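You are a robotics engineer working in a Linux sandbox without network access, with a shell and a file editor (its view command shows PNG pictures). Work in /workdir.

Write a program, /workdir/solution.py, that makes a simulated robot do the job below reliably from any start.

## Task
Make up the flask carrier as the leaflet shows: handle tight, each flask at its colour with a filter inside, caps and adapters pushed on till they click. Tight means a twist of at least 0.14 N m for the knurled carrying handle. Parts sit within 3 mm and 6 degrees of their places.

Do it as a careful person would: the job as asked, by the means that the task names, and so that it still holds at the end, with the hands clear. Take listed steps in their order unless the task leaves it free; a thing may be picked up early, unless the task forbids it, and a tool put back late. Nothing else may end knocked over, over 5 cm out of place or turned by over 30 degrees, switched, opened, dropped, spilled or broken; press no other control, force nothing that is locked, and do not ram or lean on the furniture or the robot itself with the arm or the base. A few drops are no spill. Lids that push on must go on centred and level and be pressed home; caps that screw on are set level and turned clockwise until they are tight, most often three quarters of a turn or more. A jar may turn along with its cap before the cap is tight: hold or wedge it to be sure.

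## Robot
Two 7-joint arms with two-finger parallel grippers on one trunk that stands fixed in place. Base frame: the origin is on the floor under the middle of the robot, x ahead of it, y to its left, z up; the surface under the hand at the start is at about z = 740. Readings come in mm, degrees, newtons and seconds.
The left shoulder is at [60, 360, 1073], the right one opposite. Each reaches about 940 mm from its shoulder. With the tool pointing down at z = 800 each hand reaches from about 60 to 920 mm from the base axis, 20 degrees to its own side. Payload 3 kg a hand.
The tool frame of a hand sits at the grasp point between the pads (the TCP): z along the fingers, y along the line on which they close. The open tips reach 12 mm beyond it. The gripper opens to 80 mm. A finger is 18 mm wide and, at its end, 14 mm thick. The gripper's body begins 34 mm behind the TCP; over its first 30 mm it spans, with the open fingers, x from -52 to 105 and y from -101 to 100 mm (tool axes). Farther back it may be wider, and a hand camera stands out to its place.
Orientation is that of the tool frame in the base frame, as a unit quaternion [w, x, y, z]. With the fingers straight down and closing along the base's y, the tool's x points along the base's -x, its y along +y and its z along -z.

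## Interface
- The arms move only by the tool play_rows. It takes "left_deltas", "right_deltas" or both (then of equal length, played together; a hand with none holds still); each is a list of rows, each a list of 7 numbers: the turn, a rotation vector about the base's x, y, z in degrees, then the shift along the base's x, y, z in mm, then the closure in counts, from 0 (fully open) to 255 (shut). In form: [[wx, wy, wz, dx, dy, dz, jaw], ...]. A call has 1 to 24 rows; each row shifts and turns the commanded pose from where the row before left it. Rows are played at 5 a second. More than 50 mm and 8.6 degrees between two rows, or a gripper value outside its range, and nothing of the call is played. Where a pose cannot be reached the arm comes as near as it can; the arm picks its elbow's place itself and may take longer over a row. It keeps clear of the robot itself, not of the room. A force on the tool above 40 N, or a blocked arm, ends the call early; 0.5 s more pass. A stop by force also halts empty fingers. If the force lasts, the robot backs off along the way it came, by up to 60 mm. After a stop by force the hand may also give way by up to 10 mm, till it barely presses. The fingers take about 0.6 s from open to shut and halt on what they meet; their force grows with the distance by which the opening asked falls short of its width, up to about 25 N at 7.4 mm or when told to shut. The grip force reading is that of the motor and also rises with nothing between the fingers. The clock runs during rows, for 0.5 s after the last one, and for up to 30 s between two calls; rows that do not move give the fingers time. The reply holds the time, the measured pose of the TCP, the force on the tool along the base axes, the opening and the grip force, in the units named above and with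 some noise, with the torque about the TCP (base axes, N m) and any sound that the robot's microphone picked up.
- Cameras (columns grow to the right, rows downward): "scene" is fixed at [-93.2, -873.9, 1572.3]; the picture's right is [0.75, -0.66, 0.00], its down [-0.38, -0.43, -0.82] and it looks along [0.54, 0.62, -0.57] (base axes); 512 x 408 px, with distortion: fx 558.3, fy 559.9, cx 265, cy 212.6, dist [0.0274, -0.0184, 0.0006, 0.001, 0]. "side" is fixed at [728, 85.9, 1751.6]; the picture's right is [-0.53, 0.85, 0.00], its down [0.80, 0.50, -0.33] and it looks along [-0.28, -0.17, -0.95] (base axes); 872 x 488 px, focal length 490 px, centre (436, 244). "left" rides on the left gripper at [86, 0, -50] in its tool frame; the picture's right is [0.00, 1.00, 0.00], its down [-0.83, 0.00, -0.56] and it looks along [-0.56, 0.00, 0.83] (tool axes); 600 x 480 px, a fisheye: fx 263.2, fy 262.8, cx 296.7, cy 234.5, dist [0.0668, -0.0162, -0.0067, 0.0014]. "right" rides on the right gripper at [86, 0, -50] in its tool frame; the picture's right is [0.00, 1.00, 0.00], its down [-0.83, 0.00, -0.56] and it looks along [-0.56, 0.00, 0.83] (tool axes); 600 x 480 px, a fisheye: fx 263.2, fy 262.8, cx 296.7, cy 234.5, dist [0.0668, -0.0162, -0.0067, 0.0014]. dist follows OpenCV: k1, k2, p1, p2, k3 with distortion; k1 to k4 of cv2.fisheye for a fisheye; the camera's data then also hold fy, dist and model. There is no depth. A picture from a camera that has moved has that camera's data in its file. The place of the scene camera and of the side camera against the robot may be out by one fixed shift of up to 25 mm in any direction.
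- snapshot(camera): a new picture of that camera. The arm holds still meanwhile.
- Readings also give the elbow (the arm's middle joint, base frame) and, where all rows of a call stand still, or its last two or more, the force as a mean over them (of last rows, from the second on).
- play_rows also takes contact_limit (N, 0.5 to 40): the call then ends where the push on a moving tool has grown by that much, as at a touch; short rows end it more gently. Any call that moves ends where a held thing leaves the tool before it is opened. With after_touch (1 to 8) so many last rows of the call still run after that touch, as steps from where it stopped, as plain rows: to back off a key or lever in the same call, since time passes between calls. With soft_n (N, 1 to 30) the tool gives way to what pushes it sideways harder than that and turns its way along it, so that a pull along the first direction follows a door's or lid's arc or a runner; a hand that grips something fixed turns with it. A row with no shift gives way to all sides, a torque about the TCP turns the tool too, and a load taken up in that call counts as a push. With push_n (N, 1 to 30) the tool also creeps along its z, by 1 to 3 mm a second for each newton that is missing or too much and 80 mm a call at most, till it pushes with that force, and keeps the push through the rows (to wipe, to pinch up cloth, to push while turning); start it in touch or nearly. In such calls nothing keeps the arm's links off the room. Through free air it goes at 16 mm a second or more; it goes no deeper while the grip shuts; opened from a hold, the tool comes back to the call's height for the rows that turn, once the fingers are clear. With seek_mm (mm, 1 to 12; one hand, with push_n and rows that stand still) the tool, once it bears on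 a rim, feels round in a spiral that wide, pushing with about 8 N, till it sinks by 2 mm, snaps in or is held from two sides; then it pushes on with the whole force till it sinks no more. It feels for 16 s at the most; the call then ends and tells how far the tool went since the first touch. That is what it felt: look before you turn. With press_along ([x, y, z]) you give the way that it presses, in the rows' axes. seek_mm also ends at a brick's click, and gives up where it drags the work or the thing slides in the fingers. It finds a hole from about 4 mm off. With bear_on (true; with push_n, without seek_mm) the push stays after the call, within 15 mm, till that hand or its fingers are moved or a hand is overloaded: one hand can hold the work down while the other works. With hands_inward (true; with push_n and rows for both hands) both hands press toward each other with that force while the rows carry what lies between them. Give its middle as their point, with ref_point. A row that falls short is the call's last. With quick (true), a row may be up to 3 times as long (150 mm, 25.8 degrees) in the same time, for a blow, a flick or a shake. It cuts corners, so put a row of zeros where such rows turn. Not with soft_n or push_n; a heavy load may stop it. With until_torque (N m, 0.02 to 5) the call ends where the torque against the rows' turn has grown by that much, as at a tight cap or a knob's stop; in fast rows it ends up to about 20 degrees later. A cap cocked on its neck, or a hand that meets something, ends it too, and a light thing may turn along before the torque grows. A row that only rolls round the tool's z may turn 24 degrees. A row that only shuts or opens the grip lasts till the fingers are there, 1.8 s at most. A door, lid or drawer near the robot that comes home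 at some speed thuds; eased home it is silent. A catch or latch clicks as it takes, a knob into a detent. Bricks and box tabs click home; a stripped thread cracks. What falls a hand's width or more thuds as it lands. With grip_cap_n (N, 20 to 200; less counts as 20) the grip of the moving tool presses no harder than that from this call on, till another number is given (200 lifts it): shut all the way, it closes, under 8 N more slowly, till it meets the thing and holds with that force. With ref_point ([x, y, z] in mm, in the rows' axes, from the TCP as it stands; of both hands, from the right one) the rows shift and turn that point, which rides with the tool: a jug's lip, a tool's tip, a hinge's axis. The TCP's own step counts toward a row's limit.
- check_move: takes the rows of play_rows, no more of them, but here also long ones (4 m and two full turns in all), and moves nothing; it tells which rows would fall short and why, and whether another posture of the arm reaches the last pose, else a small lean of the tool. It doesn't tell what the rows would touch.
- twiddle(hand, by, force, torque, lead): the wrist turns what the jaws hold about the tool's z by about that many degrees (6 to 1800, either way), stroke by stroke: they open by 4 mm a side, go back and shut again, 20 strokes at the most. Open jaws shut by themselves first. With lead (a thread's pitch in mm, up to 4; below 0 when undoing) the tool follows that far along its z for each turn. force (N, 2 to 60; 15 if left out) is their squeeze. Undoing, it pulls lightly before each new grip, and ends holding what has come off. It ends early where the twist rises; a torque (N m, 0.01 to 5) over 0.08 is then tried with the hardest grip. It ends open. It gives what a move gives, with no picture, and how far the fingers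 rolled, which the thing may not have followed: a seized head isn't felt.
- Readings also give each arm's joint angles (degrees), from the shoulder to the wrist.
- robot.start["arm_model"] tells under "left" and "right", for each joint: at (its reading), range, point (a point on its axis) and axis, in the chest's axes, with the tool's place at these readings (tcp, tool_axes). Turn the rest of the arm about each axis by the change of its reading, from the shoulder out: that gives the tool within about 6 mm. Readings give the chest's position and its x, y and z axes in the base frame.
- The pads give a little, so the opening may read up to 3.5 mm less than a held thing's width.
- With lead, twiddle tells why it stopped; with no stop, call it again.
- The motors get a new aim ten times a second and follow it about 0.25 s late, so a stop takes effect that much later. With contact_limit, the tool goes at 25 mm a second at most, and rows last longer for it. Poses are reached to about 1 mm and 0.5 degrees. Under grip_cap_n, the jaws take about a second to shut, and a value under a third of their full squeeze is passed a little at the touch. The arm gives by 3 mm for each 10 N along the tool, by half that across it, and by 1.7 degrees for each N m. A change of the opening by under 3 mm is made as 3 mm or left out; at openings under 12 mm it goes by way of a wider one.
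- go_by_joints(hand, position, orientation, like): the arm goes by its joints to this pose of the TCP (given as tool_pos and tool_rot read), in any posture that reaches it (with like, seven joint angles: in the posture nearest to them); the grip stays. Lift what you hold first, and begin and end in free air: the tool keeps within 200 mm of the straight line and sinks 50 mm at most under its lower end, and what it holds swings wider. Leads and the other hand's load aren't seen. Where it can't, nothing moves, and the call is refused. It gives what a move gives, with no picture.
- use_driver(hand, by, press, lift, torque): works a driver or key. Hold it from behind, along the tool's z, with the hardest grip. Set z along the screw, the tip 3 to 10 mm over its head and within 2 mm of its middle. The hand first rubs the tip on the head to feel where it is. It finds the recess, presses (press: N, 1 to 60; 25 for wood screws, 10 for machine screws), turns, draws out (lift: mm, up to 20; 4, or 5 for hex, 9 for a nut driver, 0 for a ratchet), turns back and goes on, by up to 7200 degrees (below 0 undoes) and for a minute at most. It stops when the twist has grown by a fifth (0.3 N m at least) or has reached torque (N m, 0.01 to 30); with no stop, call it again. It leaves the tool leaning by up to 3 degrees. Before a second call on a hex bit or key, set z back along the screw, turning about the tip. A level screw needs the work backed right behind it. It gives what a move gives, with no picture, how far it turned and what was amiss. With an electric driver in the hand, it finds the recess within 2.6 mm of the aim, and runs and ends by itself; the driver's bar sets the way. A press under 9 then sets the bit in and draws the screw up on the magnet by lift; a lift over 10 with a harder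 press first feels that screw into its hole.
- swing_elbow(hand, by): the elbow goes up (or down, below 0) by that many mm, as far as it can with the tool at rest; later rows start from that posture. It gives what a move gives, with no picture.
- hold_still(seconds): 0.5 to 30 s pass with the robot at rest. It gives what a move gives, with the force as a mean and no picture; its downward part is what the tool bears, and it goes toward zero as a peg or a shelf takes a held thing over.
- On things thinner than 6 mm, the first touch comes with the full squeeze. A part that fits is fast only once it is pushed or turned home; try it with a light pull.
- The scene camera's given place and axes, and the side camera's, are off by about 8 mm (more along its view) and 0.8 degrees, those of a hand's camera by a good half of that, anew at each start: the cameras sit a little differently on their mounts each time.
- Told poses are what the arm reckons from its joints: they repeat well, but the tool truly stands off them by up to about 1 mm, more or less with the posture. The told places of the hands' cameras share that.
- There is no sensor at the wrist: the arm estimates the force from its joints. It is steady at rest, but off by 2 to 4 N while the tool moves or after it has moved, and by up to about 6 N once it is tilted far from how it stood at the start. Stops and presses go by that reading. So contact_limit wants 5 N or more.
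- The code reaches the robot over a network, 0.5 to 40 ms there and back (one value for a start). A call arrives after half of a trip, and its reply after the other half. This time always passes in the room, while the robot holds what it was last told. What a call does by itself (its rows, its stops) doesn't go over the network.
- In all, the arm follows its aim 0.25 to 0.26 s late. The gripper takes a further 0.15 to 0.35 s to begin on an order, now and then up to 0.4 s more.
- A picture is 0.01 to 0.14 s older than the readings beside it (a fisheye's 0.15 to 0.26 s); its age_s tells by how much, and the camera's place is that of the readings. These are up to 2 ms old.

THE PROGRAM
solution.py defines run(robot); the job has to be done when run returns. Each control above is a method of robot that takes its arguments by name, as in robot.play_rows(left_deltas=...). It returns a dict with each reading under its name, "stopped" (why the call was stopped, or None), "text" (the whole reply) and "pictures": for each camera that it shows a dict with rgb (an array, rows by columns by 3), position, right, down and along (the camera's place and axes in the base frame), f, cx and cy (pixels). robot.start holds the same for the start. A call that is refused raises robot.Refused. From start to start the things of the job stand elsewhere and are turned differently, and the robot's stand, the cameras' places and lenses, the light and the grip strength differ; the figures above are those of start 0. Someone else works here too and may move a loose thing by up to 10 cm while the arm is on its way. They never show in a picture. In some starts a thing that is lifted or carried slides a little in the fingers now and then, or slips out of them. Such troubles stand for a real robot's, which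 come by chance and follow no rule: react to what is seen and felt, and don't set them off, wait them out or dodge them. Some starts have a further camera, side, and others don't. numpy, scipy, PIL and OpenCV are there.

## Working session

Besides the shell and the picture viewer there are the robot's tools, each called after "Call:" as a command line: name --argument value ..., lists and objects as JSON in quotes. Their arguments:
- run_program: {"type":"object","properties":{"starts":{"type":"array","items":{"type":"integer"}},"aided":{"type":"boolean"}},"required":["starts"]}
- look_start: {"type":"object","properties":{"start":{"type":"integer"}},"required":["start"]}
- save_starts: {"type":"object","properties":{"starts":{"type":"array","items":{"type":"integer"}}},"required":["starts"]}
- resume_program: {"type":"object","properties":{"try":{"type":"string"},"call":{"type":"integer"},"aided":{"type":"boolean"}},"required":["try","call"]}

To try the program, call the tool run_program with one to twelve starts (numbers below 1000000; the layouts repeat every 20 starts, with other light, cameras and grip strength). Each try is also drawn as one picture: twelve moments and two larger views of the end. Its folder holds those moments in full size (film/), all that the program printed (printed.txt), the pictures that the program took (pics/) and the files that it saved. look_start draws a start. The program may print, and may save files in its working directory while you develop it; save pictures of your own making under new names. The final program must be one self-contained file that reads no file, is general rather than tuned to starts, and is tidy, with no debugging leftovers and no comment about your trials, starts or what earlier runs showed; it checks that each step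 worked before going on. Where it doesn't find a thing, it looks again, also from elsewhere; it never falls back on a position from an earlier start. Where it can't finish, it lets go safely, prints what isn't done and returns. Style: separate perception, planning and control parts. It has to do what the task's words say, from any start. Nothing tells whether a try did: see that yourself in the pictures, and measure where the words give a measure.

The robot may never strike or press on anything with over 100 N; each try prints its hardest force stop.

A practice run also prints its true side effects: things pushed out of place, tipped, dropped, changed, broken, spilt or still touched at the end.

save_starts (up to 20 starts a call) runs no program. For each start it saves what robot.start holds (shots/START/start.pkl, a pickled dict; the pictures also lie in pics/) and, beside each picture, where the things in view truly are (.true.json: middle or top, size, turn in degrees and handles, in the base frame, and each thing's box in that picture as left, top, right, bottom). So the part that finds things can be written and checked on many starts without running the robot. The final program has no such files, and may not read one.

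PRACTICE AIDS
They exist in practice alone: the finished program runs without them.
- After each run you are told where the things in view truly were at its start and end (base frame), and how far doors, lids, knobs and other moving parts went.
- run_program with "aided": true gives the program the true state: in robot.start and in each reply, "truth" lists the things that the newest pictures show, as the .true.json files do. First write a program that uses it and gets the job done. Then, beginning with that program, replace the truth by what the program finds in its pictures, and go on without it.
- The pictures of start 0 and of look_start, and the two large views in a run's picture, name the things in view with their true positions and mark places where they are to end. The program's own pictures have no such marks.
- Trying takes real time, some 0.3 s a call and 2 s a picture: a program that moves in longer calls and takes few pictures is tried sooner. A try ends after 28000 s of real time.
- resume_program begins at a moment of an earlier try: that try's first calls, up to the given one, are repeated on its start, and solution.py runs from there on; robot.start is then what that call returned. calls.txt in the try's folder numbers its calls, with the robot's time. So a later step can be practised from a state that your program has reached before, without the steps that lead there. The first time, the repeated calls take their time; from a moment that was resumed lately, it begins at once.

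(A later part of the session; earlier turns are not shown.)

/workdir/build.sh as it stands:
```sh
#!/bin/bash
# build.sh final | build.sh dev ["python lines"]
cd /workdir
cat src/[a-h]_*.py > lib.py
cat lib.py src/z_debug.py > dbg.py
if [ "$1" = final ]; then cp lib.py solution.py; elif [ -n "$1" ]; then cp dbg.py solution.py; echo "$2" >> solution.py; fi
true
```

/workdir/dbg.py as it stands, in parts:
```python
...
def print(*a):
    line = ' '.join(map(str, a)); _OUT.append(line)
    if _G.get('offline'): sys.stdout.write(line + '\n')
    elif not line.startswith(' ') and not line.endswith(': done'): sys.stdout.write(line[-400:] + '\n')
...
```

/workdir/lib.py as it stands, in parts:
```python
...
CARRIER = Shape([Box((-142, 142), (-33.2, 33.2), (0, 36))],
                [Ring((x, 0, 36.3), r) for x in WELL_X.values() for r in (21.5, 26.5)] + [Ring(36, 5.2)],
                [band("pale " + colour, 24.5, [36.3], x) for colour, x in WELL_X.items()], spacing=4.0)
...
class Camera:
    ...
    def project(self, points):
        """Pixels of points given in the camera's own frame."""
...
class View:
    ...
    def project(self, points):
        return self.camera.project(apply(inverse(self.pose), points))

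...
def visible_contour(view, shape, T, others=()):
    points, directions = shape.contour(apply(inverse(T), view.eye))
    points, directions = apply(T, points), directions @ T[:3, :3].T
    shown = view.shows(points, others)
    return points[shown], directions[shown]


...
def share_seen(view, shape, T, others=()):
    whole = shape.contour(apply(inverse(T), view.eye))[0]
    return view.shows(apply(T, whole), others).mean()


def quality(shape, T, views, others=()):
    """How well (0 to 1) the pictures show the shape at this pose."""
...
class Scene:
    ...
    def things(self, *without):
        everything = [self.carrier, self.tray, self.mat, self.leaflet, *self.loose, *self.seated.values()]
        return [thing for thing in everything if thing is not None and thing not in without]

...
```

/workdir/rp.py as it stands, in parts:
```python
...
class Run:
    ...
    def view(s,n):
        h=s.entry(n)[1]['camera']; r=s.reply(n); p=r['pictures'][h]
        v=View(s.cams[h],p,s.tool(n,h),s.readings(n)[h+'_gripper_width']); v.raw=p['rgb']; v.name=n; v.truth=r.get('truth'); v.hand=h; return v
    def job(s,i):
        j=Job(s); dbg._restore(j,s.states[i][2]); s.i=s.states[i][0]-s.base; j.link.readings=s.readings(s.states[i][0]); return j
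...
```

```bash
cd /workdir && cat src/g_job.py
```

```text
# ======================================================================================
# The job
# ======================================================================================

STEPS = ([(HANDLE_KIND, None)] + [(FLASK_KINDS[colour], colour) for colour in COLOURS]
         + [(kind, colour) for kind in (FILTER_KIND, CAP_KIND, ADAPTER_KIND) for colour in COLOURS])
ATTEMPTS, ADJUSTMENTS = 16, 3  # for each step
OVERVIEW = pose((520, 0, 1010), DOWN)
PARKED = {side: pose((400, 520 * sign, 1080), DOWN) for side, sign in SIDES.items()}


def step_name(kind, colour):
    return f"{kind.name} at {colour}" if colour else kind.name


class Job:
    def __init__(self, robot):
        self.link = Link(robot)
        self.arms = {side: Arm(self.link, side) for side in SIDES}
        self.scene = Scene()
        self.planner = Planner(self.scene, self.arms)
        self.last_seen = {}  # by kind: where a part of it was when it went missing
        self.fastened, self.done = set(), set()  # the steps whose part is home, and those checked by eye too
        self.doubts = 0  # how often something has gone amiss with the part in the hand

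    # ---- getting about

    def go(self, arm, end, opening=None):
        """Takes a hand along a clear way to a pose, and gives it an opening on the way."""
        def way():
            return next(filter(arm.can_follow, self.planner.routes(arm.side, end, opening)), None)
        if not (legs := way()):
            arm.unwind(shifted(PARKED[arm.side], 50 * Z))
            if not (legs := way()):
                self.planner.shunned.append(end)
                raise NoWay(f"no clear way for the {arm.side} hand")
        if opening:
            if len(legs) > 1 and opening > arm.opening + 5:
                arm.follow([legs.pop(0)])
            arm.set_jaws(opening)
        arm.follow(legs)

    def park(self, arm):
        if not close(arm.pose, PARKED[arm.side], 10, 10):
            self.go(arm, PARKED[arm.side])

    def travel(self, arm, end, opening=None):
        """Takes a hand to a pose, with the other arm out of the way."""
        self.park(self.arms[other(arm.side)])
        self.go(arm, end, opening)

    def look_at(self, arm, target, distance, angles, lowest=0.0):
        """Views of a point from those of some directions, each a yaw and a slant, that the arm can take up."""
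        self.park(self.arms[other(arm.side)])
        views = []
        for yaw, slant in angles:
            tool = self.planner.viewpoint(arm.side, target, distance, yaw, slant, lowest)
            if tool is not None:
                with contextlib.suppress(NoWay):
                    self.go(arm, tool, None if arm.part else 80.0)
                    views.append(arm.look())
        return views

    def arm_near(self, point):
        return self.arms["left" if point[1] > 0 else "right"]

    # ---- finding things

    def survey(self):
        """Finds the carrier, how each camera sits on its hand, and the things on either side of the carrier."""
        scene, start = self.scene, self.link.readings
        first = {side: View(arm.camera, start["pictures"][side], arm.pose, arm.opening) for side, arm in self.arms.items()}
        for side, sign in (("right", -1), ("left", 1)):
            arm = self.arms[side]
            self.travel(arm, OVERVIEW)
            overview = arm.look()
            find_pads(arm.camera, [overview, first[side]])
            balance_colours(overview)
            self.locate_carrier(arm, [overview])
            centre = scene.carrier.pose[:3, 3]
            scene.leaflet = scene.leaflet or scene.find_fixture(
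                LEAFLET, [R @ turn(Y, -60) for R in yaws(5, -25, 26)],
                centre[:2] + np.array([[170, -160], [430, 160]]), [overview], 0.25)
            views = self.look_at(arm, scene.carrier.middle, 290, [(-70 * sign, 30)], 950)
            aside = np.array([centre[0] + 10, 0.8 * centre[1] + 270 * sign, TABLE_Z])
            views += self.look_at(arm, aside, 320, [(0, 25), (0, 0), (-80 * sign, 30)], 950)
            scene.move_carrier(calibrate(arm.camera, [overview] + views, scene.carrier.pose))
            self.take_stock(arm, views[-3:] + [overview], aside)
        for kind in dict(STEPS):
            self.search(kind, thorough=False)

    def take_stock(self, arm, views, spot):
        """Finds the tray with its parts, or else the mat with its own, round a spot, and looks along its borders."""
        scene, middles = self.scene, round_about(spot, 130)
        tray = None if scene.tray else scene.find_fixture(TRAY, yaws(2.5, -20, 21), middles, views, 0.33)
        if tray:
            scene.tray, kinds = tray, (HANDLE_KIND, ADAPTER_KIND, FILTER_KIND)
        else:
            scene.mat = scene.mat or scene.find_fixture(MAT, yaws(2.5, -20, 21), middles, views, 0.2)
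            kinds = (*FLASK_KINDS.values(), CAP_KIND)
        home = (tray or scene.mat).pose if tray or scene.mat else pose(spot)
        for corner in ((110, 85, 0), (110, -85, 0), (-110, -85, 0), (-110, 85, 0)):
            views = views + self.look_at(arm, apply(home, np.array(corner)), 265, [(0, 10)], 930)
        for kind in kinds:
            scene.discover(kind, views, round_about(home[:3, 3], 210), self.unused(kind))

    def locate_carrier(self, arm, views):
        """Finds the carrier in these views, or else in new ones from above the middle of the bench."""
        spots = grid((480, -150, TABLE_Z), (680, 150, TABLE_Z), 150.0)
        for spot in [None, *spots]:
            views = views if spot is None else self.look_at(arm, spot, 340, [(0, 15)], 1000)
            if views and self.scene.find_carrier(views, np.array([[380, -230], [780, 230]]), yaws(4)):
                return
        raise Setback("the carrier was not found")

    def unused(self, kind):
        """How many parts of a kind should be lying loose."""
        open_steps = [step for step in STEPS if step[0] is kind and step not in self.scene.seated]
        return len(open_steps) - sum(bool(arm.part) and arm.part.kind is kind for arm in self.arms.values())

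    def search(self, kind, thorough):
        """Looks for the missing parts of a kind: where one was last seen, then at other spots of the bench."""
        scene = self.scene
        home = (scene.mat if kind is CAP_KIND or kind in FLASK_KINDS.values() else scene.tray) or scene.carrier
        start = self.last_seen.get(kind, home.middle)
        spots = [start + offset for offset in ((0, 0, 0), (130, 0, 0), (-130, 0, 0))]
        if thorough:
            spots += sorted(grid((370, -440, 0), (770, 360, 0), 200.0), key=lambda spot: np.linalg.norm((spot - start)[:2]))
        for spot in spots:
            if len(scene.loose_of(kind)) >= self.unused(kind):
                return
            spot = np.array([*np.clip(spot[:2], *BENCH), TABLE_Z])
            arm = self.arm_near(spot)
            views = self.look_at(arm, spot, 270, [(0, 5), (-70 * SIDES[arm.side], 30), (40 * SIDES[arm.side], 30)], 930)
            if len(views) > 1:
                scene.discover(kind, views, round_about(spot, 140), self.unused(kind))

    def lose(self, thing):
        """Notes that a part is no longer where it was."""
        self.last_seen[thing.kind] = thing.middle
        if thing in self.scene.loose:
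            self.scene.loose.remove(thing)

    # ---- handling parts

    def choose(self, kind, seatable):
        """The loose part of a kind that is easiest to bring on, with the grasp for it."""
        self.search(kind, thorough=not self.scene.loose_of(kind))
        things = self.scene.loose_of(kind)
        options = [(thing, grasp) for thing in things if (grasp := self.planner.plan(thing, seatable))]
        if options:
            return min(options, key=lambda option: option[1].cost)
        for thing in things:
            self.lose(thing)
        raise Setback("no way to take it was found" if things else "it was not found")

    def approach(self, kind, colour):
        """Chooses a loose part, and looks at it from close by. Gives it, with the grasp at whose standoff the hand is."""
        seatable = self.planner.seatable(kind, colour)
        thing, grasp = self.choose(kind, seatable)
        arm, views = self.arms[grasp.side], []
        if thing.tilt > 10:
            facing = heading(-grasp.tool[:3, 0])
            views = self.look_at(arm, thing.middle, 170, [(facing - 70 * np.sign(facing), 30)])
        for _ in range(3):
            self.travel(arm, backed(grasp.tool, STANDOFF), grasp.opening)
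            views = views[:1] + [arm.look()]
            if not self.scene.confirm(thing, views):
                self.lose(thing)
                raise Setback("it is no longer where it was seen")
            grasp = self.planner.plan(thing, seatable, [arm.side], arm.pose)
            if grasp is None:
                raise Setback("it lies otherwise than it seemed to")
            if close(backed(grasp.tool, STANDOFF), arm.pose, 12, 8):
                break
        else:
            self.travel(arm, backed(grasp.tool, STANDOFF), grasp.opening)
        return thing, grasp

    def pick(self, thing, grasp):
        """Takes a loose part and lifts it."""
        arm, self.doubts = self.arms[grasp.side], 0
        self.lose(thing)
        try:
            arm.take(thing, grasp)
            out = shifted(arm.pose, 24 * (thing.pose[:3, 2] if thing.in_hole else Z))
            thing.in_hole = False
            arm.follow([[out, shifted(out, 30 * Z)]], 14.0)
        except Setback:
            self.planner.shunned.append(grasp.tool)
            raise

    def slide_out(self, thing, grasp):
        """Slides a loose part to where it can be gripped, and finds it there."""
        steps = self.planner.sliding(grasp.side, thing, grasp.tool)
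        steps = self.planner.loosening(grasp.side, thing, grasp.tool) if steps is None else steps
        self.planner.shunned.append(grasp.tool)
        way = self.arms[grasp.side].slide(grasp.tool, steps)
        thing.pose = shifted(thing.pose, way)
        self.lose(thing)

    def check_hold(self, arm, *views):
        """Corrects how the part sits in a hand by that hand's view, and maybe the other's. Gives by how much."""
        before = arm.part.skin
        self.scene.confirm_held(arm.part, arm.grip, *views)
        arm.held = inverse(arm.pose) @ arm.part.pose
        return np.linalg.norm(arm.part.skin - before, axis=1).max()

    def seating(self, arm, colour, present=None):
        """The tool pose at which the held part is in its place, or None if it is held in the wrong way for that."""
        kind = arm.part.kind
        found = arm.grip in kind.seating_grips and self.planner.seating(arm.side, kind, colour, arm.held, arm.grip.width, present)
        return found[1] if found else None

    def line_up(self, arm, colour):
        """Brings the held part just over its place, looking at both on the way. Gives how deep below the seat lies."""
        scene, part = self.scene, arm.part
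        support, tool = scene.support(part.kind, colour), self.seating(arm, colour)
        self.travel(arm, shifted(tool, (part.kind.entry + 45) * Z))
        for rise in (part.kind.entry + 12, part.kind.entry + 6):
            view = arm.look()
            unsure = self.check_hold(arm, view) > 4 and part.kind is ADAPTER_KIND and arm.grip.tilt < 0  # its flange hides its tip
            if not scene.confirm_carrier(view, [part]):
                arm.move(shifted(arm.pose, 60 * Z))
                self.locate_carrier(arm, self.look_at(arm, scene.carrier.middle, 340, [(0, 15)], 1000))
                raise Setback("the carrier was not where it had been")
            if support is not scene.carrier:
                scene.confirm_support(support, view, part)
            tool = self.seating(arm, colour, arm.pose)
            if tool is None or unsure:
                arm.move(shifted(arm.pose, 40 * Z))
                raise Setback("it has shifted in the hand")
            arm.move(shifted(tool, rise * Z))
        arm.settle(shifted(tool, rise * Z))
        return arm.pose[2, 3] - tool[2, 3]

    def push_home(self, arm, colour, depth, extra_force=0.0):
        """Lowers the held part onto its seat and fastens it there. Gives how far above the seat it has stuck, or 0."""
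        kind = arm.part.kind
        lowest, force, slack = {"rests": (kind.spare, 5.0, 2.5), "clicks": (-5.0, 20.0 + extra_force, 6.0),
                                "screws": (2.0, 3.5, 7.5)}[kind.fastening]
        height, clicked = arm.lower(depth, kind.entry, lowest, force)
        if not clicked and height > max(lowest, 0) + slack:
            return height
        if clicked or kind.fastening == "rests" or (kind.fastening == "screws" and arm.screw_down()):
            self.fastened.add((kind, colour))
        return 0.0

    def leave(self, arm, part, colour):
        """Lets go of a part in its place, and checks that it is there, sits rightly and is fast."""
        scene, step = self.scene, (part.kind, colour)
        arm.let_go(arm.grip.width + 9)
        part.pose, scene.seated[step] = scene.goal(*step), part
        arm.move(backed(arm.pose, STANDOFF))
        views = [arm.look()]
        seen = scene.confirm_seated(part, views)
        if not seen or scene.flaw(part, colour):
            facing = heading(-arm.pose[:3, 0])
            views += self.look_at(arm, part.middle, 150, [(facing - side * np.sign(facing), 35) for side in (55, 110)])
            part.pose = scene.goal(*step)
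            seen = scene.confirm_seated(part, views)
        if not seen and (part.kind.fastening == "rests" or step not in self.fastened):
            self.fastened.discard(step)
            del scene.seated[step]
            raise Setback("it is not in its place")
        flaw = scene.flaw(part, colour) if step in self.fastened else "it is not fast yet"
        if flaw:
            raise Setback(flaw)
        self.done.add(step)

    def seat(self, arm, colour):
        """Puts the held part in its place."""
        part, depth = arm.part, self.line_up(arm, colour)
        hover = arm.pose
        height = self.push_home(arm, colour, depth)
        if height:
            arm.move(shifted(arm.pose, (hover[2, 3] + 10 - arm.pose[2, 3]) * Z), 10.0)
            raise Setback(f"it stuck {height:.0f} mm above its seat")
        self.leave(arm, part, colour)

    def adjust(self, kind, colour):
        """Takes a seated part anew, sets it straight and, unless it is fast, pushes or turns it home."""
        part, seatable = self.scene.seated[kind, colour], self.planner.seatable(kind, colour)
        grasps = [grasp for side in SIDES if (grasp := next(self.planner.grasps(side, part, seatable[side]), None))]
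        if not grasps:
            raise Setback("no way to take it again was found")
        grasp = min(grasps, key=lambda option: option.cost)
        arm = self.arms[grasp.side]
        self.travel(arm, backed(grasp.tool, STANDOFF), grasp.opening)
        self.scene.confirm_seated(part, [arm.look()])
        grasp = next(self.planner.grasps(arm.side, part, {grasp.grip: 0.0}, arm.pose), grasp)
        arm.take(part, grasp)
        try:
            tool = self.seating(arm, colour, arm.pose)
            if tool is not None:
                depth = arm.pose[2, 3] - tool[2, 3]
                arm.settle(shifted(tool, depth * Z))
                if kind.fastening == "rests" or (kind, colour) not in self.fastened:
                    self.push_home(arm, colour, depth, extra_force=8.0)
        finally:
            self.leave(arm, part, colour)

    def show(self, giver, grips):
        """Holds the part out to the other hand, which comes close as if to take it in one of some grips (with costs).

        Both hands look at it. Gives the other hand's grasp, or None if there is no way to meet.
        """
        part, taker = giver.part, self.arms[other(giver.side)]
        meeting = self.planner.handing(giver.side, part, giver.held, giver.grip, grips)
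        if meeting is None:
            return None
        giving, grasp = meeting
        on_part = inverse(giving @ giver.held) @ grasp.tool
        self.travel(giver, giving)
        self.go(taker, backed(grasp.tool, STANDOFF + 50), grasp.opening)
        for back in (STANDOFF + 30, STANDOFF):
            taker.move(backed(part.pose @ on_part, back))
            self.check_hold(giver, giver.look(), taker.look())
        grasp.tool = part.pose @ on_part
        return grasp

    def hand_over(self, giver, grips):
        """Passes the held part to the other hand in one of some grips (with costs). False if there is no way to."""
        grasp, taker = self.show(giver, grips), self.arms[other(giver.side)]
        if grasp is None:
            return False
        try:
            taker.take(giver.part, grasp)
        except Setback:
            taker.move(backed(taker.pose, 50))
            raise
        giver.let_go(giver.grip.width + 30)
        giver.move(backed(giver.pose, STANDOFF))
        self.check_hold(taker, taker.look(), giver.look())
        giver.move(backed(giver.pose, 50))
        return True

    def set_down(self, arm, seatable=None, anyhow=False):
        """Lays the held part down in the open; if seatable is given, so that it can go on. False if there is no way to."""
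        tool = self.planner.setting_down(arm.side, arm.part, arm.held, arm.grip, seatable, anyhow)
        if tool is None:
            return False
        self.travel(arm, shifted(tool, 30 * Z))
        arm.creep(tool)
        part = arm.part
        arm.let_go(arm.grip.width + 18)
        part.pose = self.scene.settled(part)
        self.scene.loose.append(part)
        arm.move(backed(arm.pose, STANDOFF))
        return True

    def put_aside(self, arm):
        """Frees the hands of the held part, in the gentlest way that there is."""
        if self.set_down(arm):
            return
        if self.hand_over(arm, dict.fromkeys(arm.part.kind.passing_grips, 0.0)):
            arm = self.arms[other(arm.side)]
        if not (self.set_down(arm) or self.set_down(arm, anyhow=True)):
            raise Setback("no way to lay it down was found")

    def bring_on(self, arm, colour):
        """Seats the held part if its grip allows that, and else prepares a better grip."""
        kind = arm.part.kind
        if self.doubts > 2:
            self.put_aside(arm)
        elif self.seating(arm, colour) is not None:
            if self.doubts and self.show(arm, dict.fromkeys(kind.passing_grips, 0.0)):
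                helper = self.arms[other(arm.side)]
                helper.move(backed(helper.pose, 50))
            self.seat(arm, colour)
        else:
            self.check_hold(arm, arm.look())
            seatable = self.planner.seatable(kind, colour)
            if not (self.hand_over(arm, seatable[other(arm.side)]) or self.set_down(arm, seatable)
                    or self.hand_over(arm, dict.fromkeys(kind.passing_grips, 0.0))):
                self.put_aside(arm)

    def attempt(self, kind, colour):
        """Takes a step a stage further."""
        if (kind, colour) in self.scene.seated:
            self.adjust(kind, colour)
            return
        arm = next((arm for arm in self.arms.values() if arm.part), None)
        if arm is None:
            thing, grasp = self.approach(kind, colour)
            if grasp.grip in kind.presses:
                self.slide_out(thing, grasp)
                return
            self.pick(thing, grasp)
            arm = self.arms[grasp.side]
        part = arm.part
        try:
            self.bring_on(arm, colour)
        except Setback:
            self.doubts += 1
            if not any(arm.part for arm in self.arms.values()) and part not in self.scene.things():
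                self.lose(part)
            raise

    def do_step(self, kind, colour):
        """Works on a step till it is done. A part that stays in doubt in its place is left for the report."""
        step, adjustments = (kind, colour), 0
        self.planner.shunned.clear()
        for _ in range(ATTEMPTS):
            adjustments += step in self.scene.seated
            if step in self.done or adjustments > ADJUSTMENTS:
                break
            try:
                self.attempt(kind, colour)
            except Setback as setback:
                print(f"{step_name(kind, colour)}: {setback}")
        if step not in self.scene.seated:
            raise Setback(f"the {step_name(kind, colour)} could not be put in place")

    def finish(self):
        """Lays down what is still held and takes both hands clear."""
        for action, arm in itertools.product((self.put_aside, self.park), self.arms.values()):
            try:
                if arm.part or action == self.park:
                    action(arm)
            except Setback as setback:
                print(f"While taking the {arm.side} hand clear: {setback}")


def run(robot):
    job = Job(robot)
    try:
        job.survey()
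        for step in STEPS:
            job.do_step(*step)
    except Setback as setback:
        print(f"Stopping: {setback}")
    job.finish()
    left = [step_name(*step) for step in STEPS if step not in job.done]
    print("Not done: " + ", ".join(left) if left else "The carrier is made up.")
```

```bash
cd /workdir && cat src/z_debug.py; cat rp.py; cat sub.py; cat show.sh
```

```text
# ---------------- development only ----------------
import pickle, io, time, sys, traceback, copy
RESUME = None      # (run folder, index of saved state)
EXTRA = False
OFFSET = None
UNWIND = False
ONLY = None        # stop after so many steps
_G = {}
def _names():
    out = {}
    def add(name, v):
        if isinstance(v, (Kind, Shape, Grip)): out.setdefault(id(v), (name, v))
        if isinstance(v, Kind):
            for i, g in enumerate(v.grips + list(v.presses)): add(f"{name}.g{i}", g)
    for k, v in list(globals().items()):
        if k.isupper():
                for kk, vv in v.items(): add(f"{k}.{kk}", vv)
            else: add(k, v)
    return out
def _dumps(obj):
    names = _names(); f = io.BytesIO()
    class P(pickle.Pickler):
        def persistent_id(s, o):
            if id(o) in names: return names[id(o)][0]
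            if isinstance(o, type) and globals().get(o.__name__) is o: return 'class:' + o.__name__
    P(f).dump(obj); return f.getvalue()
def _loads(b):
    names = dict(_names().values())
    class U(pickle.Unpickler):
        def persistent_load(s, n): return globals()[n[6:]] if n.startswith('class:') else names.get(n)
    return U(io.BytesIO(b)).load()
def _state(job):
    return _dumps(dict(scene=vars(job.scene), job={k: v for k, v in vars(job).items() if k not in ('link', 'arms', 'scene', 'planner')},
                       arms={s: dict(mount=a.camera.mount, gains=a.camera.gains, jaw=a.jaw, part=a.part, grip=a.grip, held=a.held) for s, a in job.arms.items()}))
def _restore(job, b):
    st = _loads(b); vars(job.scene).update(st['scene']); vars(job).update(st['job'])
    if 'done' not in st['job']: job.done = set(job.scene.seated); job.fastened = set(job.done)
    for s, d in st['arms'].items():
        job.arms[s].camera.mount = d.pop('mount'); job.arms[s].camera.gains = d.pop('gains', job.arms[s].camera.gains); vars(job.arms[s]).update(d)
def _strip(r):
    r = dict(r); r['pictures'] = {c: {k: v for k, v in p.items() if k != 'rgb'} for c, p in r.get('pictures', {}).items()}; r.pop('text', None); return r
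class _Spy:
    def __init__(s, robot, start):
        s.r, s.start, s.Refused, s.log, s.states, s.truth, s.t, s.base = robot, start, robot.Refused, [], [], start.get('truth', []), start.get('time', 0), 0
    def __getattr__(s, name):
        def f(**k):
            try: r = getattr(s.r, name)(**k)
            except s.Refused as e:
                s.log.append((name, k, str(e))); raise
            s.log.append((name, k, _strip(r))); s.t = r.get('time', s.t)
            if name == 'snapshot': s.truth = r.get('truth', []); _watch(s)
            if name == 'check_move' and 'in reach' not in r['text']: _say('[check]', r['text'][:260])
            if name == 'go_by_joints': _say('[go_by_joints]', r.get(k['hand'] + '_joint angles'), r.get(k['hand'] + '_tool_pos'))
            if r.get('stopped') or r.get('heard'): _say(f"[{name}] stopped={str(r.get('stopped'))[:150]} heard={r.get('heard')}")
            return r
        return f
def _say(*a): print(f"   #{_G['spy'].base + len(_G['spy'].log)} t{_G['spy'].t:.0f}", *a)
_OUT = []
def print(*a):
    line = ' '.join(map(str, a)); _OUT.append(line)
    if _G.get('offline'): sys.stdout.write(line + '\n')
    elif not line.startswith(' ') and not line.endswith(': done'): sys.stdout.write(line[-400:] + '\n')
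def _watch(s):
    known = _G.setdefault('known', {}); job = _G.get('job')
    for t in s.truth:
        c = np.array(t['centre']); ps = known.setdefault(t['name'], [])
        hands = [a for a in job.arms.values() if np.linalg.norm(a.pose[:3, 3] - c) < 75 and a.part] if job else []
        if hands and hands[0].part and _true(hands[0].part) is t and np.linalg.norm(hands[0].part.middle - c) < 30:
            a = hands[0]; _say(f"   in hand: true {np.round(apply(inverse(a.pose), c), 1)} tilt {t['tilt']} believed {np.round(apply(a.held, a.part.shape.middle), 1)} w {a.opening}")
        elif not any(np.linalg.norm(c - p) < 3.5 for p in ps):
            if s.log: _say('   NEW POS', t['name'], c, 'yaw', t['yaw'], 'tilt', t['tilt'])
            ps.append(c)
_KEY = {'handle': 'handle', 'filter': 'filter', 'cap': 'rubber cap', 'adapter': 'adapter'}
def _true(thing):
    n = thing.kind.name if thing.kind else 'carrier'
    key = _KEY.get(n, n.replace(' flask', '-taped'))
    ts = [t for t in _G['spy'].truth if key in t['name']]
    return min(ts, key=lambda t: np.linalg.norm(np.array(t['centre']) - thing.middle)) if ts else None
def _err(thing):
    t = _true(thing); s = f"at {np.round(thing.middle, 1)} tilt {thing.tilt:.1f}"
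    if t and np.linalg.norm(thing.middle - t['centre']) < 40: s += f" | err {np.round(thing.middle - t['centre'], 1)} true tilt {t.get('tilt')}"
    return s
def _wrap(cls, name, after=None, before=None):
    old = getattr(cls, name)
    def new(self, *a, **k):
        if before: before(self, *a, **k)
        t = time.process_time(); r = old(self, *a, **k)
        if after: after(self, r, time.process_time() - t, *a, **k)
        return r
    setattr(cls, name, new)
def _save():
    s = _G['spy']
    if not _G.get('offline'): open('debug.txt', 'w').write('\n'.join(_OUT) + '\n')
    if not _G.get('offline'): pickle.dump(dict(start=_strip(s.start), log=s.log, states=s.states, base=s.base, start_rgb={h: s.start['pictures'][h]['rgb'] for h in SIDES}), open('log.pkl', 'wb'))
def _before_attempt(job, kind, colour):
    _G['job'] = job; s = _G['spy']; s.states.append((s.base + len(s.log), step_name(kind, colour), _state(job))); _say(f"== state {len(s.states) - 1}: {step_name(kind, colour)}")
def _after_survey(job, r, dt):
    if ONLY == 0: _before_attempt(job, HANDLE_KIND, None)
    _G['spy'].truth = _G['spy'].start.get('truth', [])
    _say(f"survey cpu {dt:.0f}", {s: np.round(a.camera.mount[:3, 3], 1).tolist() for s, a in job.arms.items()}, 'fixtures', [t and np.round(t.middle).tolist() for t in (job.scene.tray, job.scene.mat, job.scene.leaflet)])
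    for t in [job.scene.carrier] + job.scene.loose: print('      ', t.kind.name if t.kind else 'carrier', 'hole' * t.in_hole, _err(t))
def _g(p): return f"{p.side} tilt {p.grip.tilt} pt {np.round(p.grip.point)} depth {p.grip.depth} open {p.opening} yaw {heading(-p.tool[:3, 0]):.0f} lean {angle_between(p.tool[:3, 2], -Z):.0f} cost {p.cost:.1f}"
def _hook():
    _wrap(Job, 'attempt', before=_before_attempt)
    _wrap(Job, 'survey', _after_survey)
    _wrap(Job, 'choose', lambda j, r, dt, *a: _say(f"choose {dt:.1f}s {_g(r[1])}"))
    _wrap(Job, 'show', lambda j, r, dt, *a: _say(f"show {r and _g(r)}"))
    _wrap(Job, 'set_down', lambda j, r, dt, *a, **k: _say(f"set_down {r} {dt:.1f}s", r and _err(j.scene.loose[-1])))
    _wrap(Job, 'hand_over', lambda j, r, dt, *a: _say(f"hand_over {r} {dt:.1f}s"))
    _wrap(Arm, 'slide', lambda a, r, dt, t, st: _say(f"slid {np.round(r)} of {np.sum(st, axis=0)}"))
    _wrap(Scene, 'confirm', lambda sc, r, dt, th, vs: _say(f"confirm {r} q {quality(th.shape, th.pose, vs, sc.things(th)):.2f}", _err(th)))
    _wrap(Scene, 'confirm_held', lambda sc, r, dt, th, g, *v: _say(f"held q {r:.2f} moved {np.round(apply(inverse(v[0].tool), th.middle) - apply(inverse(v[0].tool), _G['m']), 1)}", _err(th)), lambda sc, th, *v: _G.update(m=th.middle))
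    _wrap(Scene, 'confirm_seated', lambda sc, r, dt, th, vs: _say(f"seated {th.kind.name} {r} q {quality(th.shape, th.pose, vs, sc.things(th)):.2f} dz {th.pose[2, 3] - TABLE_Z - th.kind.seat:.1f}", _yaw(sc, th), _err(th)))
    _wrap(Scene, 'confirm_support', lambda sc, r, dt, th, v, h: _say(f"support {th.kind.name} q {quality(th.shape, th.pose, [v], sc.things(th) + [h]):.2f}", _err(th)))
    _wrap(Scene, 'discover', lambda sc, r, dt, k, v, c, n: _say(f"discover {k.name} {len(sc.loose_of(k))}/{n} {dt:.0f}s") if len(sc.loose_of(k)) < n or _G['spy'].states else None)
    _wrap(Scene, 'confirm_carrier', lambda sc, r, dt, v, h=(): _say(f"carrier {r} q {quality(CARRIER, sc.carrier.pose, [v], sc.things(sc.carrier) + list(h)):.2f} yaw {heading(sc.carrier.pose[:3, 0]):.1f}", _err(sc.carrier)))
    _wrap(Arm, 'take', lambda a, r, dt, p, g: _say(f"took w {a.opening} F {a.reading('finger_force')} {_g(g)}") or (EXTRA and a.look()))
    _wrap(Arm, 'twist_felt', lambda a, r, dt, *k: _say('twist', np.round(r, 2).tolist()))
    _wrap(Arm, 'feel', lambda a, r, dt, *d: _G.setdefault('feel', []).append('P' * (len(d) > 1) + f"{a.pose[2, 3]:.1f}:{r:.0f}" + '*' * bool(a.link.readings.get('heard'))))
    _wrap(Arm, 'lower', lambda a, r, dt, *k: _say('lower', np.round(r[0], 1), r[1], ' '.join(_G.pop('feel')), 'F', a.reading('mean force').round(1)))
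    if UNWIND:
        old_survey = Job.survey
        def survey(job):
            old_survey(job); a = job.arms['left']; job.go(a, pose((520, 200, 1000), turn(Z, -150) @ DOWN)); a.unwind(shifted(PARKED['left'], 50 * Z))
        Job.survey = survey
    if OFFSET:
        old = Job.line_up
        def line_up(job, arm, colour):
            d = old(job, arm, colour); arm.move(shifted(arm.pose, np.array(OFFSET))); return d
        Job.line_up = line_up
def _yaw(sc, th):
    t = _true(th)
    return f"yaw {wrap(heading(th.pose[:3, 0]) - heading(sc.carrier.pose[:3, 0])):.1f} true {t and wrap(t['yaw'] - heading(sc.carrier.pose[:3, 0])):.1f}" if th.kind is ADAPTER_KIND and t else ''
_run = run
def run(robot):
    np.set_printoptions(suppress=True, precision=1)
    start = robot.start
    if RESUME:
        old = pickle.load(open(f'/workdir/runs/{RESUME[0]}/log.pkl', 'rb')); n, name, blob = old['states'][RESUME[1]]
        start = {**old['start'], **start, 'arm_model': old['start']['arm_model'], 'pictures': {h: dict(old['start']['pictures'][h], rgb=old['start_rgb'][h]) for h in SIDES}}
        last = [r for _, _, r in old['log'][:n - old['base']] if isinstance(r, dict) and 'left_tool_pos' in r]
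        if last and 'left_tool_pos' not in robot.start: start.update({k: v for k, v in last[-1].items() if k != 'pictures'})
    spy = _G['spy'] = _Spy(robot, start)
    _watch(spy)
    if RESUME:
        spy.base = n; Job.survey = lambda job: _restore(job, blob)
    do = Job.do_step
    def do_step(job, kind, colour):
        if (kind, colour) in job.done: return
        _G['n'] = _G.get('n', 0) + 1
        if ONLY is not None and _G['n'] > ONLY: raise Setback('enough')
        do(job, kind, colour)
    Job.do_step = do_step
    _hook(); t = time.process_time()
    try: _run(spy)
    except Exception:
        if _G.get('offline'): raise
        print(traceback.format_exc())
    _say(f"end cpu {time.process_time() - t:.0f}"); _save()
"""offline helpers: R=Run('013'); R.view(n); R.job(i); python rp.py 013 -> replay"""
import sys, glob, pickle, os
import dbg
from dbg import *
from dv import crop, whole, ortho, mosaic, label
import dv
for _n in ('visible_contour',): setattr(dv,_n,getattr(dbg,_n))
np.set_printoptions(precision=1,suppress=True,linewidth=170)
from builtins import print
class Refused(Exception): pass
class Run:
    def __init__(s,name):
        s.dir=sorted(glob.glob(f'/workdir/runs/{name}*'))[0]; d=pickle.load(open(s.dir+'/log.pkl','rb')); vars(s).update(d)
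        for h in SIDES: s.start['pictures'][h]['rgb']=s.start_rgb[h]
        s.snaps=[s.base+i+1 for i,e in enumerate(s.log) if e[0]=='snapshot']
        files=[f for f in sorted(glob.glob(s.dir+'/pics/*.png'),key=lambda f:int(os.path.basename(f).split('_')[0])) if not os.path.basename(f).startswith('000')]
        s.files=dict(zip(s.snaps,files[-len(s.snaps):])); s.Refused=Refused; s.i=0
        s.cams={h:Camera(s.start['pictures'][h]) for h in SIDES}
        if s.states:
            for h,a in dbg._loads(s.states[-1][2])['arms'].items(): s.cams[h].mount=a['mount']; s.cams[h].gains=a.get('gains',s.cams[h].gains)
            if 'gains' not in a and not s.base:
                for h in SIDES: balance_colours(s.view(next(n for n in s.snaps if s.entry(n)[1]['camera']==h)))
    def entry(s,n): return s.log[n-1-s.base]
    def reply(s,n):
        name,k,r=s.entry(n)
        if isinstance(r,str): raise Refused(r)
        if name=='snapshot':
            c=k['camera']; r=dict(r,pictures={c:dict(r['pictures'][c],rgb=cv2.imread(s.files[n])[:,:,::-1].copy())})
        return r
    def readings(s,n):
        while n>s.base and (s.entry(n)[0] in ('snapshot','check_move') or isinstance(s.entry(n)[2],str)): n-=1
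        return s.entry(n)[2] if n>s.base else s.start
    def tool(s,n,h):
        r=s.readings(n); return pose(r[h+'_tool_pos'],Rotation.from_quat(np.roll(r[h+'_tool_rot'],-1)).as_matrix())
    def view(s,n):
        h=s.entry(n)[1]['camera']; r=s.reply(n); p=r['pictures'][h]
        v=View(s.cams[h],p,s.tool(n,h),s.readings(n)[h+'_gripper_width']); v.raw=p['rgb']; v.name=n; v.truth=r.get('truth'); v.hand=h; return v
    def job(s,i):
        j=Job(s); dbg._restore(j,s.states[i][2]); s.i=s.states[i][0]-s.base; j.link.readings=s.readings(s.states[i][0]); return j
    def __getattr__(s,name):
        if name.startswith('_'): raise AttributeError(name)
        def f(**k):
            s.i+=1; n=s.base+s.i
            if s.i>len(s.log) or s.entry(n)[0]!=name: raise SystemExit(f'diverged at {n}: {name}')
            return s.reply(n)
        return f
    def replay(s,i=None):
        dbg._G['offline']=True
        if i is not None:
            dbg.RESUME=(os.path.basename(s.dir),i); s.i=s.states[i][0]-s.base; s.start={**s.start,**{k:v for k,v in s.readings(s.states[i][0]).items() if k!='pictures'}}
        dbg.run(s)
if __name__=='__main__':
    Run(sys.argv[1]).replay(int(sys.argv[2]) if len(sys.argv)>2 else None)
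def sub(p,a,b):
    p='/workdir/src/'+[f for f in sorted(__import__('os').listdir('/workdir/src')) if f.startswith(p)][0]; s=open(p).read(); assert s.count(a)==1,(p,a,s.count(a)); open(p,'w').write(s.replace(a,b))
def between(p,a,b,new):
    p='/workdir/src/'+[f for f in sorted(__import__('os').listdir('/workdir/src')) if f.startswith(p)][0]; s=open(p).read(); i=s.index(a); j=s.index(b,i+1) if b else len(s); open(p,'w').write(s[:i]+new+s[j:])
#!/bin/bash
# show.sh 017_start1 [fromPattern] [lines]
grep -v "in hand\|carrier True" runs/$1/debug.txt | sed -n "/${2:-survey}/,\$p" | head -${3:-100} | cut -c1-${4:-200}
```

View /workdir/start0/pics/000_side.png

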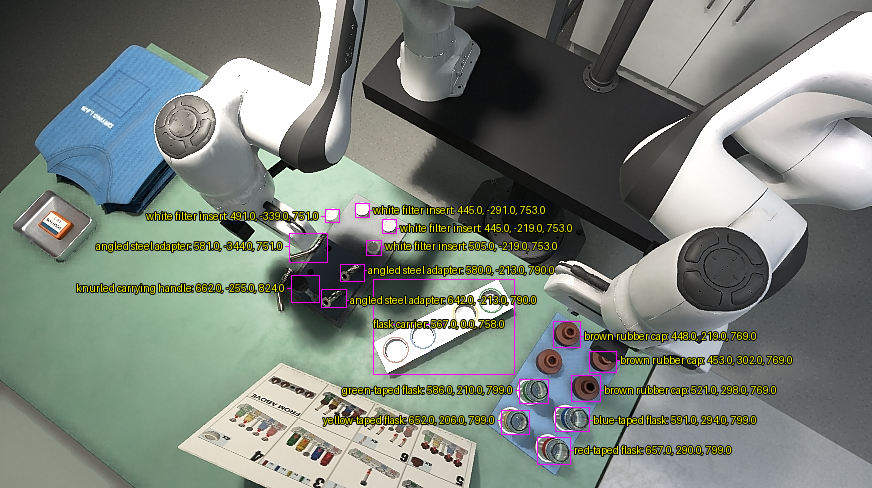

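```bash
cd /workdir && cp -r src src_bak_1320 && ls runs | tail -30 && ls runs/022_start48 && cat t26.py t27.py && grep -h "carrier False" runs/0*/debug.txt | cut -c1-150
```

```text
014_start1
014_start2
014_start3
014_start4
015_start2
016_start2
017_start1
017_start5
017_start6
017_start7
018_start40
018_start45
019_start42
019_start43
019_start44
019_start48
019_start49
019_start50
019_start51
019_start52
019_start53
019_start54
019_start55
019_start56
020_start48
021_start40
022_start42
022_start45
022_start48
022_start56
calls.txt
debug.txt
film
film.png
log.pkl
pics
printed.txt
solution.py
from rp import *
def advance(R,upto):
    j=R.job(0); sc=j.scene
    if R.dir.endswith(('48','50')):
        vs=[R.view(n) for n in R.snaps[:9]]; vs=[v for v in vs if v.hand=='right']
        sc.loose=[t for t in sc.loose if t.kind is not ADAPTER_KIND]; sc.discover(ADAPTER_KIND,vs,round_about(sc.tray.middle,210),4)
    for kind,col in STEPS[:upto]:
        th=sorted(sc.loose_of(kind),key=lambda t:(not t.in_hole,t.tilt))[0]
        sc.loose.remove(th); th.in_hole=False; th.pose=sc.goal(kind,col); sc.seated[kind,col]=th
    return j
if __name__=='__main__':
  for name in sys.argv[1:]:
    R=Run(name); j=advance(R,13); sc=j.scene; k=ADAPTER_KIND; print(name,sc.carrier.middle,heading(sc.carrier.pose[:3,0]),sc.leaflet.pose[:3,3],heading(sc.leaflet.pose[:3,0]))
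    for col in COLOURS:
        seat=j.planner.seatable(k,col); print(' ',col,{s:{g.tilt:round(float(c),1) for g,c in d.items()} for s,d in seat.items()})
        sc.seated[k,col]=Thing(ADAPTER,sc.goal(k,col),k)
    for col in COLOURS: del sc.seated[k,col]
    for th in sc.loose_of(k):
        if th.in_hole: print(' ',th.middle.round(),{s:{g.grip.tilt:round(float(g.cost),1) for g in j.planner.grasps(s,th,dict.fromkeys(k.seating_grips,0))} for s in SIDES})
from t26 import *
def plot(sc,c,r=170,s=2.5,extra=()):
    im=np.full((int(2*r*s),int(2*r*s),3),255,np.uint8)
    for P,col in [(t.skin,None) for t in sc.things()]+list(extra):
        for p in P[np.argsort(P[:,2])]:
            h=np.clip((p[2]-740)/150,0,1); cv2.circle(im,(int((c[1]-p[1]+r)*s),int((c[0]-p[0]+r)*s)),2,col or (int(255*(1-h)),int(200*(1-abs(2*h**.5-1))),int(255*h)),-1)
    return im
if __name__=='__main__':
    ims=[]
    for name,n,P in (('019_start48',16,(778,-155)),('019_start56',16,(711,-239)),('018_start45',0,(797,-188))):
        j=advance(Run(name),n); sc=j.scene; ims.append(plot(sc,P,s=1.8)); print([(t.middle,t.tilt) for t in sc.loose if t.kind is STEPS[n][0]])
    cv2.imwrite('v/a.png',np.hstack(ims))
   #200 t427 carrier False q 0.28 yaw -152.4 at [545.8 -63.2 758. ] tilt 0.0 | err [ 0.8 -0.2 -0. ] true tilt 0
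   #304 t568 carrier False q 0.27 yaw -152.6 at [547.1 -63.1 758. ] tilt 0.0 | err [ 2.1 -0.1 -0. ] true tilt 0
   #304 t506 carrier False q 0.15 yaw 28.0 at [633.4 -34.1 758. ] tilt 0.0 | err [ 0.4  1.9 -0. ] true tilt 0
   #153 t324 carrier False q 0.14 yaw -40.9 at [654.4   7.4 758. ] tilt 0.0 | err [ 0.4 -0.6 -0. ] true tilt 0
   #555 t849 carrier False q 0.12 yaw -40.9 at [654.3   7.6 758. ] tilt 0.0 | err [ 0.3 -0.4 -0. ] true tilt 0
   #577 t881 carrier False q 0.12 yaw -40.9 at [654.1   7.9 758. ] tilt 0.0 | err [ 0.1 -0.1  0. ] true tilt 0
   #599 t912 carrier False q 0.14 yaw -40.9 at [653.9   7.6 758. ] tilt 0.0 | err [-0.1 -0.4 -0. ] true tilt 0
   #625 t953 carrier False q 0.11 yaw -40.9 at [653.8   7.6 758. ] tilt 0.0 | err [-0.2 -0.4 -0. ] true tilt 0
   #647 t984 carrier False q 0.12 yaw -40.9 at [654.3   7.6 758. ] tilt 0.0 | err [ 0.3 -0.4  0. ] true tilt 0
   #669 t1014 carrier False q 0.11 yaw -40.9 at [654.2   7.4 758. ] tilt 0.0 | err [ 0.2 -0.6  0. ] true tilt 0
```

```bash
cd /workdir && cat dv.py | head -60; cat > t30.py <<'EOF'
from rp import *
ims=[]
for name,ns in (('022_start48',(153,555)),('022_start42',(304,))):
    R=Run(name)
    for n in ns:
        i=max(k for k,s in enumerate(R.states) if s[0]<=n); j=R.job(i); sc=j.scene; v=R.view(n)
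        others=sc.things(sc.carrier)
        pts,_=visible_contour(v,CARRIER,sc.carrier.pose,others)
        print(name,n,R.states[i][1],share_seen(v,CARRIER,sc.carrier.pose,others),quality(CARRIER,sc.carrier.pose,[v],others),len(pts))
        im=v.raw[:,:,::-1].copy()
        for p in v.project(pts): cv2.circle(im,(int(p[0]),int(p[1])),1,(0,0,255),-1)
        ims.append(im)
cv2.imwrite('v/a.png',np.hstack(ims))
EOF
./build.sh; python3 t30.py
```

```text
import sys, time, pickle, glob
import lib
from lib import *
from dev_common import shots, label, grid as mosaic, truth as layout_truth
np.set_printoptions(precision=1,suppress=True,linewidth=170)
NOM=pose((86,0,-50),np.column_stack([[0,1,0],unit(np.array([-.8272,0,-.5619])),unit(np.array([-.5619,0,.8272]))]))
def mkviews(S,opening=80):
    cams={};V={}
    for n,(_,c,p,r) in S.items():
        if c in('left','right'):
            cam=cams.setdefault(c,None) or Camera(p); cams[c]=cam
            told=pose(p['position'],Rotation.from_matrix(np.column_stack([p['right'],p['down'],p['along']])).as_matrix())
            V[n]=View(cam,p,told@inverse(NOM),opening.get(n,80) if isinstance(opening,dict) else opening); V[n].raw=p['rgb']; V[n].hand=c; V[n].name=n
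    return cams,V
def crop(view,items,half=60,scale=3,centre=None,gain=True,mask=False):
    """items: list of (shape,T[,colour]); crop round first"""
    sh,T=items[0][:2]
    c=apply(T,sh.middle) if centre is None else centre
    uv=view.project(c); hp=half*263/np.linalg.norm(c-view.eye); s=scale*60/hp
    n=int(2*60*scale)
    M=np.array([[-s,0,n/2+s*uv[0]],[0,-s,n/2+s*uv[1]]])
    raw=view.raw if hasattr(view,'raw') else view.rgb.astype(np.uint8)
    im=cv2.warpAffine(np.ascontiguousarray(raw[:,:,::-1]),M,(n,n),flags=cv2.INTER_CUBIC)
    if gain: im=(255*(im/max(1,np.percentile(im,99.5))).clip(0,1)**.7).astype(np.uint8)
    for it in items:
        P=visible_contour(view,it[0],it[1])[0]
        if not len(P): continue
        for q in view.project(P)@M[:,:2].T+M[:,2]:
            cv2.circle(im,(int(q[0]*8),int(q[1]*8)),8,it[2] if len(it)>2 else (255,0,255),-1,cv2.LINE_AA,3)
    return label(im,getattr(view,'name',''))
def whole(view,items,scale=1):
    raw=view.raw if hasattr(view,'raw') else view.rgb.astype(np.uint8)
    im=cv2.resize(np.ascontiguousarray(raw[:,:,::-1]),None,fx=scale,fy=scale)
    for it in items:
        P=visible_contour(view,it[0],it[1])[0]
        if not len(P): continue
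        for q in (view.project(P)+.5)*scale-.5: cv2.circle(im,(int(q[0]*8),int(q[1]*8)),5,it[2] if len(it)>2 else (255,0,255),-1,cv2.LINE_AA,3)
    return label(im[::-1,::-1],getattr(view,'name',''))
def tpose(t,h):
    return pose(np.array(t['centre'])-h/2*Z,turn(Z,t['yaw']))
STARTS=[20,21,22,25,26,29,30,31,36,37]
def survey(s):
    S=shots(f'012_start{s}'); cams,V=mkviews(S)
    tr=S['start'][3]['truth']; C=tpose([t for t in tr if 'carrier' in t['name']][0],36)
    for h in cams:
        vs=[V[h+str(i)] for i in range(5)]; find_pads(cams[h],vs[:2]); cams[h].first=cams[h].mount.copy(); calibrate(cams[h],vs,C)
    return cams,V,tr,C
def ortho(v,x0,x1,y0,y1,z,res=.5,step=20):
    u,w=np.meshgrid(np.arange(x0,x1,res),np.arange(y1,y0,-res))
    uv=v.project(np.dstack([u,w,0*u+z])).astype(np.float32)
    im=cv2.remap(np.ascontiguousarray(v.raw[:,:,::-1]),uv,None,cv2.INTER_CUBIC); im=(255*(im/255)**.7).astype(np.uint8)
    for k in np.arange(np.ceil(x0/step)*step,x1,step):
        c=int((k-x0)/res); cv2.line(im,(c,0),(c,8),(0,0,255),1); cv2.putText(im,str(int(k)),(c-10,20),0,.35,(0,0,255),1)
    for k in np.arange(np.ceil(y0/step)*step,y1,step):
        c=int((y1-k)/res); cv2.line(im,(0,c),(8,c),(0,0,255),1); cv2.putText(im,str(int(k)),(10,c+3),0,.35,(0,0,255),1)
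    return im
022_start48 153 blue flask at blue 0.6925 0.09477735987989261 277
022_start48 555 cap at yellow 0.0875 0.12061990074996223 35
022_start42 304 filter at blue 0.1575 0.16177330992115982 63
```

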